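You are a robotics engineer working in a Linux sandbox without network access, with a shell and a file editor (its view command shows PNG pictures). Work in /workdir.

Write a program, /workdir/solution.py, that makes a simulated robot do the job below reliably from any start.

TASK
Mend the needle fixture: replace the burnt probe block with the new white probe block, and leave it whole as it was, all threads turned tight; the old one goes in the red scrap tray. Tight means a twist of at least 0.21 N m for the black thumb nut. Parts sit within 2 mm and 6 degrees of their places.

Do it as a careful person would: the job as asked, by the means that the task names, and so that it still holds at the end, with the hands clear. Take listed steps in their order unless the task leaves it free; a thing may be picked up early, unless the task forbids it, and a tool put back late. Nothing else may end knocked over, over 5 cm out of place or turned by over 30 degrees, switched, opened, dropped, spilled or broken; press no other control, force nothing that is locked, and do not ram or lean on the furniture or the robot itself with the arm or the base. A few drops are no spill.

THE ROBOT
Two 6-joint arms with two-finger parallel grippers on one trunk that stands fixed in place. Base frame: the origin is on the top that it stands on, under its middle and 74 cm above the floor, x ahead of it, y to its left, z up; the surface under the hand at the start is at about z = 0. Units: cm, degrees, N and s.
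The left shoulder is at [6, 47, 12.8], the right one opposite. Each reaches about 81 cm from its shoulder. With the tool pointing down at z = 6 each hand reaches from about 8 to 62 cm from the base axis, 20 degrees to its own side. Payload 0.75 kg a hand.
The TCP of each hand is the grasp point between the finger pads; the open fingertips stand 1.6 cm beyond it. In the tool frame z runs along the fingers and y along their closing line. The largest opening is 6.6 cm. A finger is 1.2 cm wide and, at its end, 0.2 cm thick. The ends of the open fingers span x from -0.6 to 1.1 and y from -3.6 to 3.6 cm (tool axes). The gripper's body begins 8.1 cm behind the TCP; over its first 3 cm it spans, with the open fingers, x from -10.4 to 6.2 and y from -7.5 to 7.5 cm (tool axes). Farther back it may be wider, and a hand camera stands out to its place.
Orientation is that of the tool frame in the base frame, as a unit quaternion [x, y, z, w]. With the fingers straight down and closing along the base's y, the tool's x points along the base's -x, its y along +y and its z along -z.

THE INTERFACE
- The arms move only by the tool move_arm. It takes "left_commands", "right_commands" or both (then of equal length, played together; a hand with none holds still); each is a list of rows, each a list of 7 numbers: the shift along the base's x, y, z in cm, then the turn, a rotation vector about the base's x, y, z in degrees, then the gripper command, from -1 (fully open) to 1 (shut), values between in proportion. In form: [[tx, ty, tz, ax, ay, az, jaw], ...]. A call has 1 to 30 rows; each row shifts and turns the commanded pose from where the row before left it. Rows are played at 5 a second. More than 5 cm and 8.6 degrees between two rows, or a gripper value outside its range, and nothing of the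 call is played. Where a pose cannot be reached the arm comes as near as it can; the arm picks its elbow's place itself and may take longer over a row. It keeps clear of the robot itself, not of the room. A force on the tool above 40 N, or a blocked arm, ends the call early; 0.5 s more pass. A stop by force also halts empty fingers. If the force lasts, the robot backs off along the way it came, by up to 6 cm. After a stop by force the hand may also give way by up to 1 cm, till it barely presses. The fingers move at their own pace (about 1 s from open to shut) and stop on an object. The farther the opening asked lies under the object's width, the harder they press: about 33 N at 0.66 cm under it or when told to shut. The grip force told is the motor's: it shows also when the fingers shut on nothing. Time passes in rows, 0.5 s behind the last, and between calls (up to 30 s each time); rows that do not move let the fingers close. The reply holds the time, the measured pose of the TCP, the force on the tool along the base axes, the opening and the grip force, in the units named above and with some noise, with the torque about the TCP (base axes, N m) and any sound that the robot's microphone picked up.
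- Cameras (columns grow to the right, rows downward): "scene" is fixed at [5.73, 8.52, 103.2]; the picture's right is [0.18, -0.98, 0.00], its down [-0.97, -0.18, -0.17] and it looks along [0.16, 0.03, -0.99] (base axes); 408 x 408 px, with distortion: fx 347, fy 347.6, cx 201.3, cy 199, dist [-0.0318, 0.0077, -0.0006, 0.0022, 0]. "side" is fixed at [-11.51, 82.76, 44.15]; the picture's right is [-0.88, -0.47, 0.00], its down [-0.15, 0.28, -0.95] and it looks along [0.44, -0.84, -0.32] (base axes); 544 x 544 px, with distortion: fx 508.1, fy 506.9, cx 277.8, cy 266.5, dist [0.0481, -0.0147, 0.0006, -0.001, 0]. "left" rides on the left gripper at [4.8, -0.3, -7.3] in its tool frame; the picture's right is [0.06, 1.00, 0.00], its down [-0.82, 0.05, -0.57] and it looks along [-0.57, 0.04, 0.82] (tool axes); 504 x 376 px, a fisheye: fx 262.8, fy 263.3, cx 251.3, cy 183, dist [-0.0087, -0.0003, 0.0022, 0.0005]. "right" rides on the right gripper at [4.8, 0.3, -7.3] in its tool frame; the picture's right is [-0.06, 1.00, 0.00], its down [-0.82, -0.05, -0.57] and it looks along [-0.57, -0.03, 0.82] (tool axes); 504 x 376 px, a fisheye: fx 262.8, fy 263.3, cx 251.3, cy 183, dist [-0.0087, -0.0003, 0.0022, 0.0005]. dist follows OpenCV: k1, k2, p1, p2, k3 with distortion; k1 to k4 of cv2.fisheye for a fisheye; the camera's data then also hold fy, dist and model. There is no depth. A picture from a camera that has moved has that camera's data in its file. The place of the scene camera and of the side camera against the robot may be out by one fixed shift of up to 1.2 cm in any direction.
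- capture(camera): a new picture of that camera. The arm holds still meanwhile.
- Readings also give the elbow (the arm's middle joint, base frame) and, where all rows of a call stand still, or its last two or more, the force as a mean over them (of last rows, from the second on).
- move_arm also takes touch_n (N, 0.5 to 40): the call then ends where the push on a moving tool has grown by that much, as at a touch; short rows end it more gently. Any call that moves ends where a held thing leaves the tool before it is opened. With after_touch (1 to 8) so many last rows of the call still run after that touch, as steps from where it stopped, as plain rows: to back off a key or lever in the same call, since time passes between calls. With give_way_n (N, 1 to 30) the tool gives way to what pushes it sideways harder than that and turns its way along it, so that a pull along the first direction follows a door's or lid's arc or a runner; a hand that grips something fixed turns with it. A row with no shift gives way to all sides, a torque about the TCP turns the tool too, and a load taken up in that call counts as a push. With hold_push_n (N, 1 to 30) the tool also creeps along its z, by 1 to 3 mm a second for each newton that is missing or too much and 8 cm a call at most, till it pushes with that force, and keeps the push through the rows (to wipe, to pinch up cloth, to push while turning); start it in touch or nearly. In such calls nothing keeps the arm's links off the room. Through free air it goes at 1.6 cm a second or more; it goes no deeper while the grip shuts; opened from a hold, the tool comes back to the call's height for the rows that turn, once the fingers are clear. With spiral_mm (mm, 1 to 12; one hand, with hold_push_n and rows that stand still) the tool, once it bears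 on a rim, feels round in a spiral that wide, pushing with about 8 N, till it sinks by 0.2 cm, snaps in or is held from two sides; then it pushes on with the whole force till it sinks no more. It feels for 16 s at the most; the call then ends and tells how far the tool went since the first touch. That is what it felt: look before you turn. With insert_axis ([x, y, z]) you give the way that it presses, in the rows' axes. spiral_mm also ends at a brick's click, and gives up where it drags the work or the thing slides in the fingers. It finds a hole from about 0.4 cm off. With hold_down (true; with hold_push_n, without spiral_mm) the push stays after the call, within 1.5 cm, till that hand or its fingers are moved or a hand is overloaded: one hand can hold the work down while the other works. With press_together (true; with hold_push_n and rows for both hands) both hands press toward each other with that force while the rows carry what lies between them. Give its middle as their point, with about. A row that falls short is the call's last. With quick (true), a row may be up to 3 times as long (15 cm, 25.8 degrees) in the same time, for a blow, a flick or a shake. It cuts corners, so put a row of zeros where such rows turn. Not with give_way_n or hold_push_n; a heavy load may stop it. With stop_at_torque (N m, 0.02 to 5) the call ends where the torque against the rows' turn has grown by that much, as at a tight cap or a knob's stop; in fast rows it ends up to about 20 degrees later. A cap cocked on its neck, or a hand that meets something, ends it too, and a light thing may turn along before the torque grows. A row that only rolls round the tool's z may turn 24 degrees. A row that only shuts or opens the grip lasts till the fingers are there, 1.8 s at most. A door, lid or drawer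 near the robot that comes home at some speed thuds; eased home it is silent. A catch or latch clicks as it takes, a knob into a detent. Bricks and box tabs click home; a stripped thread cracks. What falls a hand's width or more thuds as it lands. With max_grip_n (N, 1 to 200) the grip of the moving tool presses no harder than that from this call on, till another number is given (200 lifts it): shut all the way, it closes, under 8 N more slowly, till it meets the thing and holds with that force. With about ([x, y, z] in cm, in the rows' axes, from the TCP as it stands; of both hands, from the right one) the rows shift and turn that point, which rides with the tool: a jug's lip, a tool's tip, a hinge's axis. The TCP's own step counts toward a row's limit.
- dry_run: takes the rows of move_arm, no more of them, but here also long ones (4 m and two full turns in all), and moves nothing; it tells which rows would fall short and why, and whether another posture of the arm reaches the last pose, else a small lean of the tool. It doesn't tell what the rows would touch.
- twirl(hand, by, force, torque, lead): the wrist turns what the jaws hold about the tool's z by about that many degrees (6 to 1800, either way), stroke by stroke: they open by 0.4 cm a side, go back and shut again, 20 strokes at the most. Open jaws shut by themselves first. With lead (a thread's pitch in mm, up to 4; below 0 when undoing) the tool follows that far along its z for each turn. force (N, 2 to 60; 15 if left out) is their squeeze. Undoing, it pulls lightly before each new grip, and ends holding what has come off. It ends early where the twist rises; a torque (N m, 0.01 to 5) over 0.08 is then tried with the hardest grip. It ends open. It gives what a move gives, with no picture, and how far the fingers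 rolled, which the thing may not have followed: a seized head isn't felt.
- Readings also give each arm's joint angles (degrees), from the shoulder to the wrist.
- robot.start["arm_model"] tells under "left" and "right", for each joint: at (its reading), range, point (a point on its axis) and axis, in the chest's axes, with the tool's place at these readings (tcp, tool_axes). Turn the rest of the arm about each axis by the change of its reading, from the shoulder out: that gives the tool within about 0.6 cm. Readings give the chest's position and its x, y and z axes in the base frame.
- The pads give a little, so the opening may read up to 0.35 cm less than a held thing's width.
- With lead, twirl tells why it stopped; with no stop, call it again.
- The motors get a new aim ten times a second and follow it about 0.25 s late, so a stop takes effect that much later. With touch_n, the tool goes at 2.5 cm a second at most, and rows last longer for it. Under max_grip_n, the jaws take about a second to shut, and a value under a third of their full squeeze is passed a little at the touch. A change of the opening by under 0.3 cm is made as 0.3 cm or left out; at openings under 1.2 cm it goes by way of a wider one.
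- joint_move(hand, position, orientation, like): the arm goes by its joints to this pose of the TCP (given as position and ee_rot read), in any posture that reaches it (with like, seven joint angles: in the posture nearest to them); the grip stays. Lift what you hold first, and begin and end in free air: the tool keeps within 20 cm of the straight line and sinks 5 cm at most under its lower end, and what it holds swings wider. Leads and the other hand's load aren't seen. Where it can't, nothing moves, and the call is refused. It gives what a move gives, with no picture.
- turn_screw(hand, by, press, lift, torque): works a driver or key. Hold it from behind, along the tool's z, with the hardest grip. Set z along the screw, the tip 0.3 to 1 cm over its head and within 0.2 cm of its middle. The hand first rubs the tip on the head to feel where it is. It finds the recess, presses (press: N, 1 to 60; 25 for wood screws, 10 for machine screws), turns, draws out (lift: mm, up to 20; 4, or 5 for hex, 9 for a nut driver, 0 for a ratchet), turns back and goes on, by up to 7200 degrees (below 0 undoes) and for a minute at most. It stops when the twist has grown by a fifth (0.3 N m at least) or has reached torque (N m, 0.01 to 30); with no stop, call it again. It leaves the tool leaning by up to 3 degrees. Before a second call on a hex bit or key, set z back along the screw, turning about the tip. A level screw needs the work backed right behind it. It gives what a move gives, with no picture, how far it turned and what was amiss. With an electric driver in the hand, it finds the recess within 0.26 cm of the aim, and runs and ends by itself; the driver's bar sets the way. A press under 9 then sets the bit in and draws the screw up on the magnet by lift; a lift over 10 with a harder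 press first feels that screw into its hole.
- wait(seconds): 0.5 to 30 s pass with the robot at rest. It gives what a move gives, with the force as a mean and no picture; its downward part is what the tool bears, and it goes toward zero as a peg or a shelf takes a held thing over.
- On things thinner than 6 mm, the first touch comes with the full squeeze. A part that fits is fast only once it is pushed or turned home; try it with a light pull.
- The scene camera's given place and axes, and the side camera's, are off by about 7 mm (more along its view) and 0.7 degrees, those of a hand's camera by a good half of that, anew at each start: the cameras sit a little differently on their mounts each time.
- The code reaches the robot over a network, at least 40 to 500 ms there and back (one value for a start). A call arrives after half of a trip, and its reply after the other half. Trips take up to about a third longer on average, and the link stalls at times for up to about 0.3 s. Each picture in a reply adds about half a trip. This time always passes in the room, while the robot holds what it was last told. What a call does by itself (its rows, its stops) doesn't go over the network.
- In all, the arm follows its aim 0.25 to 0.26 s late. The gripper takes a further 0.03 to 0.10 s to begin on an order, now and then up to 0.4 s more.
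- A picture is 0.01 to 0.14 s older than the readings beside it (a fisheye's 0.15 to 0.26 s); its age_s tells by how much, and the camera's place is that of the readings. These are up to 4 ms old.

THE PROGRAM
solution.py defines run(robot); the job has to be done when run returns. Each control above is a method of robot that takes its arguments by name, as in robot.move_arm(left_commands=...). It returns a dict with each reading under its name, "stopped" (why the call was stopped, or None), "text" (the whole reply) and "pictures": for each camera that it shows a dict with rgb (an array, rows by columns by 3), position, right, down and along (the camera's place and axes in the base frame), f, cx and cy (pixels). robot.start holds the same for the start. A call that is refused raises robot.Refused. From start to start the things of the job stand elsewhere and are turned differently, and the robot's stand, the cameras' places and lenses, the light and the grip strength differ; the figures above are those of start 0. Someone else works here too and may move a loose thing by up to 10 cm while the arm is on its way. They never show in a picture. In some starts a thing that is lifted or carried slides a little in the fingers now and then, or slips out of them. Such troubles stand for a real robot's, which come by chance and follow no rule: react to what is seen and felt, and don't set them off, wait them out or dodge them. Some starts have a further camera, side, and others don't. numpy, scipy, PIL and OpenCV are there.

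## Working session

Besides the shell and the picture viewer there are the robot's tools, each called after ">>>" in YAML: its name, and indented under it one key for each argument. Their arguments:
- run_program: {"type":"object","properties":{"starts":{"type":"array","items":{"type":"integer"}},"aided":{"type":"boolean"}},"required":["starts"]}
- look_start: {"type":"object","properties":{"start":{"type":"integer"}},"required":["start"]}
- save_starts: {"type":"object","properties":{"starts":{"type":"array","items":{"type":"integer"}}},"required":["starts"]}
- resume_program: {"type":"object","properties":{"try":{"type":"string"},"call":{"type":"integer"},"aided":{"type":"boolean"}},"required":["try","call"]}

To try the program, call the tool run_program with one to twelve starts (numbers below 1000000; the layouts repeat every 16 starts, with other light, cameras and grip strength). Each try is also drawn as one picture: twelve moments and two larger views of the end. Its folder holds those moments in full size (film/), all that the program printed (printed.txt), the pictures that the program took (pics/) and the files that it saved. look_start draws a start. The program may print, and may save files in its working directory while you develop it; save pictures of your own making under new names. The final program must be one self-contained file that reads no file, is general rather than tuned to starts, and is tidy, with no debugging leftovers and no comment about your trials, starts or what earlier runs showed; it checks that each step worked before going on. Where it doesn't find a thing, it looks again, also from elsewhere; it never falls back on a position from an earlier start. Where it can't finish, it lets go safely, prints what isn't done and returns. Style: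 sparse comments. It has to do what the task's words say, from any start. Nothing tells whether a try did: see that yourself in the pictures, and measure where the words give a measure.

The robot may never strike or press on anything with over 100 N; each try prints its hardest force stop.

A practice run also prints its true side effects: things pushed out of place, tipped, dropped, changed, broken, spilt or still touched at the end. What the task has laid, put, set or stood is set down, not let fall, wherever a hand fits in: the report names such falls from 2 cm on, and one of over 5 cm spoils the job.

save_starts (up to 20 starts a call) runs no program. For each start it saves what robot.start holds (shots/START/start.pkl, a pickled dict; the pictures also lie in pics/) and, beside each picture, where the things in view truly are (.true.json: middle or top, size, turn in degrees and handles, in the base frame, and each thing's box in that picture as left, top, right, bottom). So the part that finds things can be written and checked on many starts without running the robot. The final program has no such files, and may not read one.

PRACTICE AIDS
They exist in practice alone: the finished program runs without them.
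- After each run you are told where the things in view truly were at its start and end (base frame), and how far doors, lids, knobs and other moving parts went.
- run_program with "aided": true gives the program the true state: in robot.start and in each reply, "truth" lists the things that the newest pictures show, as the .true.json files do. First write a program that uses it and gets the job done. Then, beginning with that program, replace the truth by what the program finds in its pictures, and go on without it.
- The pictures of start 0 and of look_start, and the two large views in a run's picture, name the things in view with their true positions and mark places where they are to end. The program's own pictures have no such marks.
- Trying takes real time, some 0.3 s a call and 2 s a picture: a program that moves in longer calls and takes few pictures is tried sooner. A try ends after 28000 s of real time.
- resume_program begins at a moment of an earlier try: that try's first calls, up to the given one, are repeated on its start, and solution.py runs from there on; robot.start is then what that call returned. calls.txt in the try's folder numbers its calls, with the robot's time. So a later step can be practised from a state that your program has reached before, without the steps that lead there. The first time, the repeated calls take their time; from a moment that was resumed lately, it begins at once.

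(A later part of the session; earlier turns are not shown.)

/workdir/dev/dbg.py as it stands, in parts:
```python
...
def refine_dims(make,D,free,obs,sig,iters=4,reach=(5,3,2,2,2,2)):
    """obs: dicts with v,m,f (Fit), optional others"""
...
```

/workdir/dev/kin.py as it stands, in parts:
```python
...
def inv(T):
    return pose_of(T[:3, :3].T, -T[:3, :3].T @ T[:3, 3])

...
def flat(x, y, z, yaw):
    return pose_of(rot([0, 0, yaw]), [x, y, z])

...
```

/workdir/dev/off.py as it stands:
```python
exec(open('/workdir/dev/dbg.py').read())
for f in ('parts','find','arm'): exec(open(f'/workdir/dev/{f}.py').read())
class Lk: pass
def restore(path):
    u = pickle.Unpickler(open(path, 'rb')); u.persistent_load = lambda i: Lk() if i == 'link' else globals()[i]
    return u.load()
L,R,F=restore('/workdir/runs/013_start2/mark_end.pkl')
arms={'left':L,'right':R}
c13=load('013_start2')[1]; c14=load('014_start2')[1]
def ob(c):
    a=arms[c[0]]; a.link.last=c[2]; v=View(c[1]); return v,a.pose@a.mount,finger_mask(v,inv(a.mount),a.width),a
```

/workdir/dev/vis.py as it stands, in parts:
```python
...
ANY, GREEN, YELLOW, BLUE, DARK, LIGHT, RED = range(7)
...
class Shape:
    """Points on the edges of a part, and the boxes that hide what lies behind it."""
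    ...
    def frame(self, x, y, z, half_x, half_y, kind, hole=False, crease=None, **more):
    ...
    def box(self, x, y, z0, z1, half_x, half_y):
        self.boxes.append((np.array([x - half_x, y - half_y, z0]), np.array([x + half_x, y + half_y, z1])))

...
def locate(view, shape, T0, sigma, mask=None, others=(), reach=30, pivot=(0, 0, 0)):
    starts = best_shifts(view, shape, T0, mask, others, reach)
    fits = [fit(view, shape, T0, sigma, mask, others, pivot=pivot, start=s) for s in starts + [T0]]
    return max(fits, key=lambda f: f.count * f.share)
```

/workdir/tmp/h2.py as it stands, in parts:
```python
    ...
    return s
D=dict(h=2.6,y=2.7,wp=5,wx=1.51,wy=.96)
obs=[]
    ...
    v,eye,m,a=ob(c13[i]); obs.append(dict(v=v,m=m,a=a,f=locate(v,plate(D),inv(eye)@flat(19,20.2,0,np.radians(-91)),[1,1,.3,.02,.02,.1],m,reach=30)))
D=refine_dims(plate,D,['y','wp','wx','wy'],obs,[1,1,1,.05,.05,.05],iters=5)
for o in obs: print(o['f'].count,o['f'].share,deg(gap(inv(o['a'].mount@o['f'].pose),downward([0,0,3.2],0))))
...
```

View /workdir/tmp/a.png

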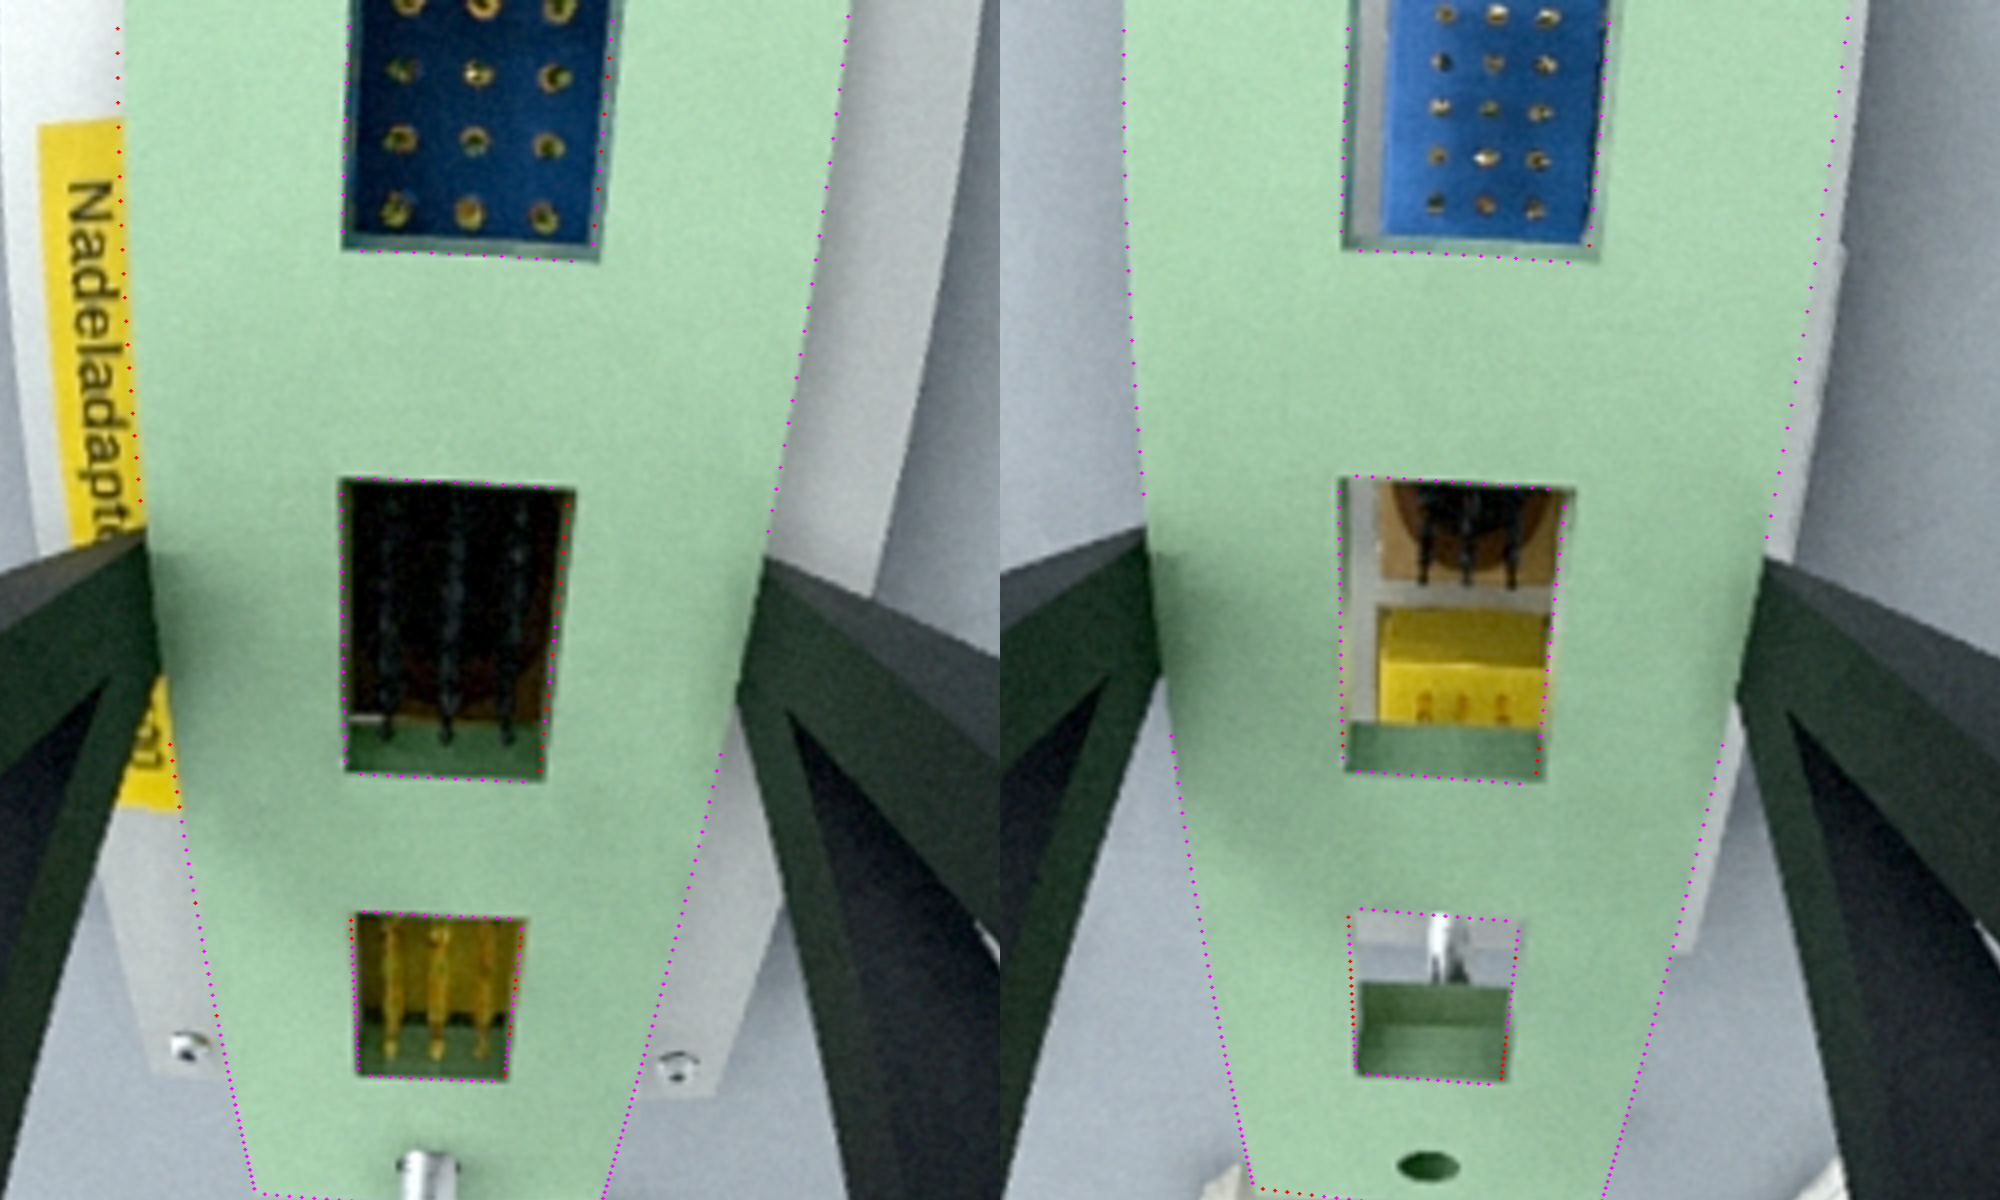

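```bash
cd /workdir; sed -i 's/wx=1.51,wy=.96/wx=1.55,wy=1.03/; s/D\[.wy.\],ANY,hole/D["wy"],LIGHT,hole/; s/obs,\[1,1,1,.05,.05,.05\],iters=5)/obs,[1,1,1,.05,.05,.05],iters=5,reach=(2,2,2,2,2))/' tmp/h2.py; python3 tmp/h2.py
```

```text
0 0.204 {'y': 2.705, 'wp': 4.998, 'wx': 1.542, 'wy': 0.998}
1 0.134 {'y': 2.704, 'wp': 4.997, 'wx': 1.541, 'wy': 0.994}
2 0.135 {'y': 2.704, 'wp': 4.996, 'wx': 1.54, 'wy': 0.993}
3 0.135 {'y': 2.704, 'wp': 4.996, 'wx': 1.54, 'wy': 0.992}
4 0.135 {'y': 2.704, 'wp': 4.996, 'wx': 1.54, 'wy': 0.992}
297 0.8813056379821959 [ 0.12 -0.    0.26  0.16 -0.21  0.13]
296 0.8783382789317508 [ 0.12 -0.    0.26  0.15 -0.2   0.11]
283 0.8397626112759644 [ 0.12 -0.01  0.26  0.46 -0.27  0.11]
291 0.8635014836795252 [ 0.12 -0.01  0.26  0.33 -0.22  0.11]
337 0.9387186629526463 [ 0.08 -0.04  0.25 -0.3  -0.26  0.08]
332 0.8997289972899729 [-0.05 -0.1   4.09  0.12 -0.33  0.12]
366 0.9865229110512129 [ 0.16  0.03  9.14  0.02 -0.48  0.44]
0 0.175 {'ph': 2.568, 't': 7.098, 'r': 1.462, 'b': 6.132}
1 0.157 {'ph': 2.561, 't': 7.081, 'r': 1.463, 'b': 6.131}
2 0.159 {'ph': 2.559, 't': 7.076, 'r': 1.463, 'b': 6.132}
3 0.158 {'ph': 2.559, 't': 7.073, 'r': 1.463, 'b': 6.133}
4 0.158 {'ph': 2.559, 't': 7.072, 'r': 1.463, 'b': 6.134}
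```

View /workdir/tmp/a.png

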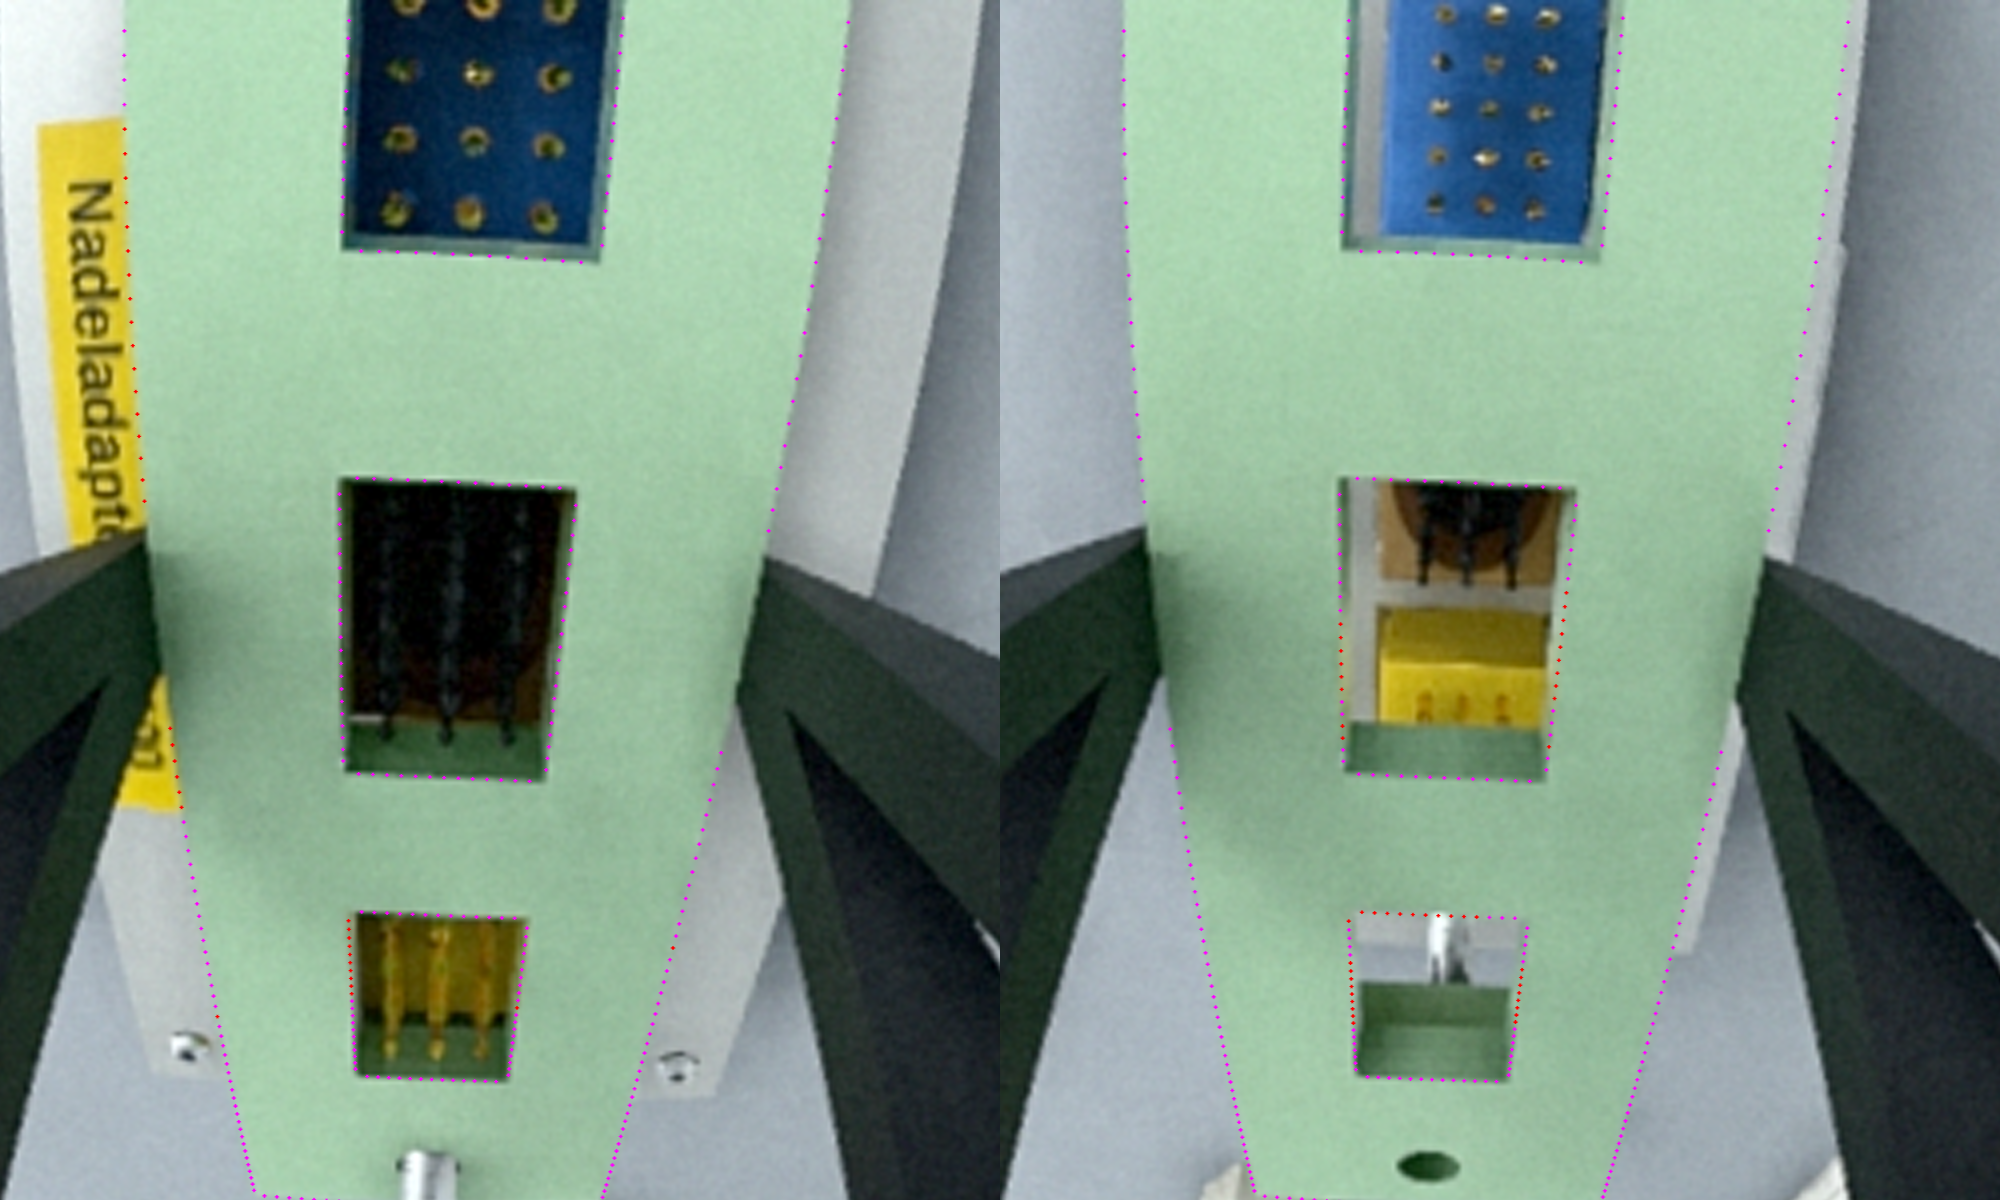

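```bash
cd /workdir; cat > tmp/h3.py <<'E'
exec(open('/workdir/dev/off.py').read())
def plate(D,z=0,s=None):
    s=s or Shape(); top=z+2.6
    s.frame(0,0,top,10,2.7,GREEN,crease=ANY,pitch=.2)
    for i,x in enumerate((-5,0,5)): s.frame(x+D[f'p{i}'],D[f'q{i}'],top,D[f'x{i}'],D[f'y{i}'],LIGHT,hole=True,pitch=.15)
    s.box(0,0,z+1.7,top,10,2.7)
    return s
D={}
for i in range(3): D.update({f'p{i}':0,f'q{i}':0,f'x{i}':1.54,f'y{i}':.99})
obs=[]
for i in (2,3,4,19,20,21,35,36,37,38):
    v,eye,m,a=ob(c13[i]); obs.append(dict(v=v,m=m,a=a,f=locate(v,plate(D),inv(eye)@F@flat(0,0,3,0),[1,1,.3,.02,.02,.1],m,reach=30)))
D=refine_dims(plate,D,list(D),obs,[1,1,1,.05,.05,.05],iters=4,reach=(3,2,2,2,2))
print([(o['f'].count,round(o['f'].share,2)) for o in obs])
E
python3 tmp/h3.py
```

```text
0 0.126 {'p0': 0.009, 'q0': -0.002, 'x0': 1.542, 'y0': 0.989, 'p1': 0.006, 'q1': -0.003, 'x1': 1.535, 'y1': 0.986, 'p2': -0.002, 'q2': -0.003, 'x2': 1.535, 'y2': 0.982}
1 0.125 {'p0': 0.009, 'q0': -0.003, 'x0': 1.543, 'y0': 0.989, 'p1': 0.006, 'q1': -0.003, 'x1': 1.535, 'y1': 0.986, 'p2': -0.002, 'q2': -0.004, 'x2': 1.535, 'y2': 0.981}
2 0.126 {'p0': 0.009, 'q0': -0.003, 'x0': 1.543, 'y0': 0.989, 'p1': 0.006, 'q1': -0.003, 'x1': 1.535, 'y1': 0.986, 'p2': -0.002, 'q2': -0.005, 'x2': 1.535, 'y2': 0.981}
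3 0.127 {'p0': 0.009, 'q0': -0.003, 'x0': 1.543, 'y0': 0.989, 'p1': 0.006, 'q1': -0.003, 'x1': 1.535, 'y1': 0.986, 'p2': -0.002, 'q2': -0.005, 'x2': 1.535, 'y2': 0.981}
[(393, np.float64(0.92)), (191, np.float64(0.8)), (196, np.float64(0.75)), (407, np.float64(0.96)), (137, np.float64(0.9)), (113, np.float64(0.8)), (357, np.float64(0.99)), (355, np.float64(0.99)), (339, np.float64(0.95)), (328, np.float64(0.98))]
```

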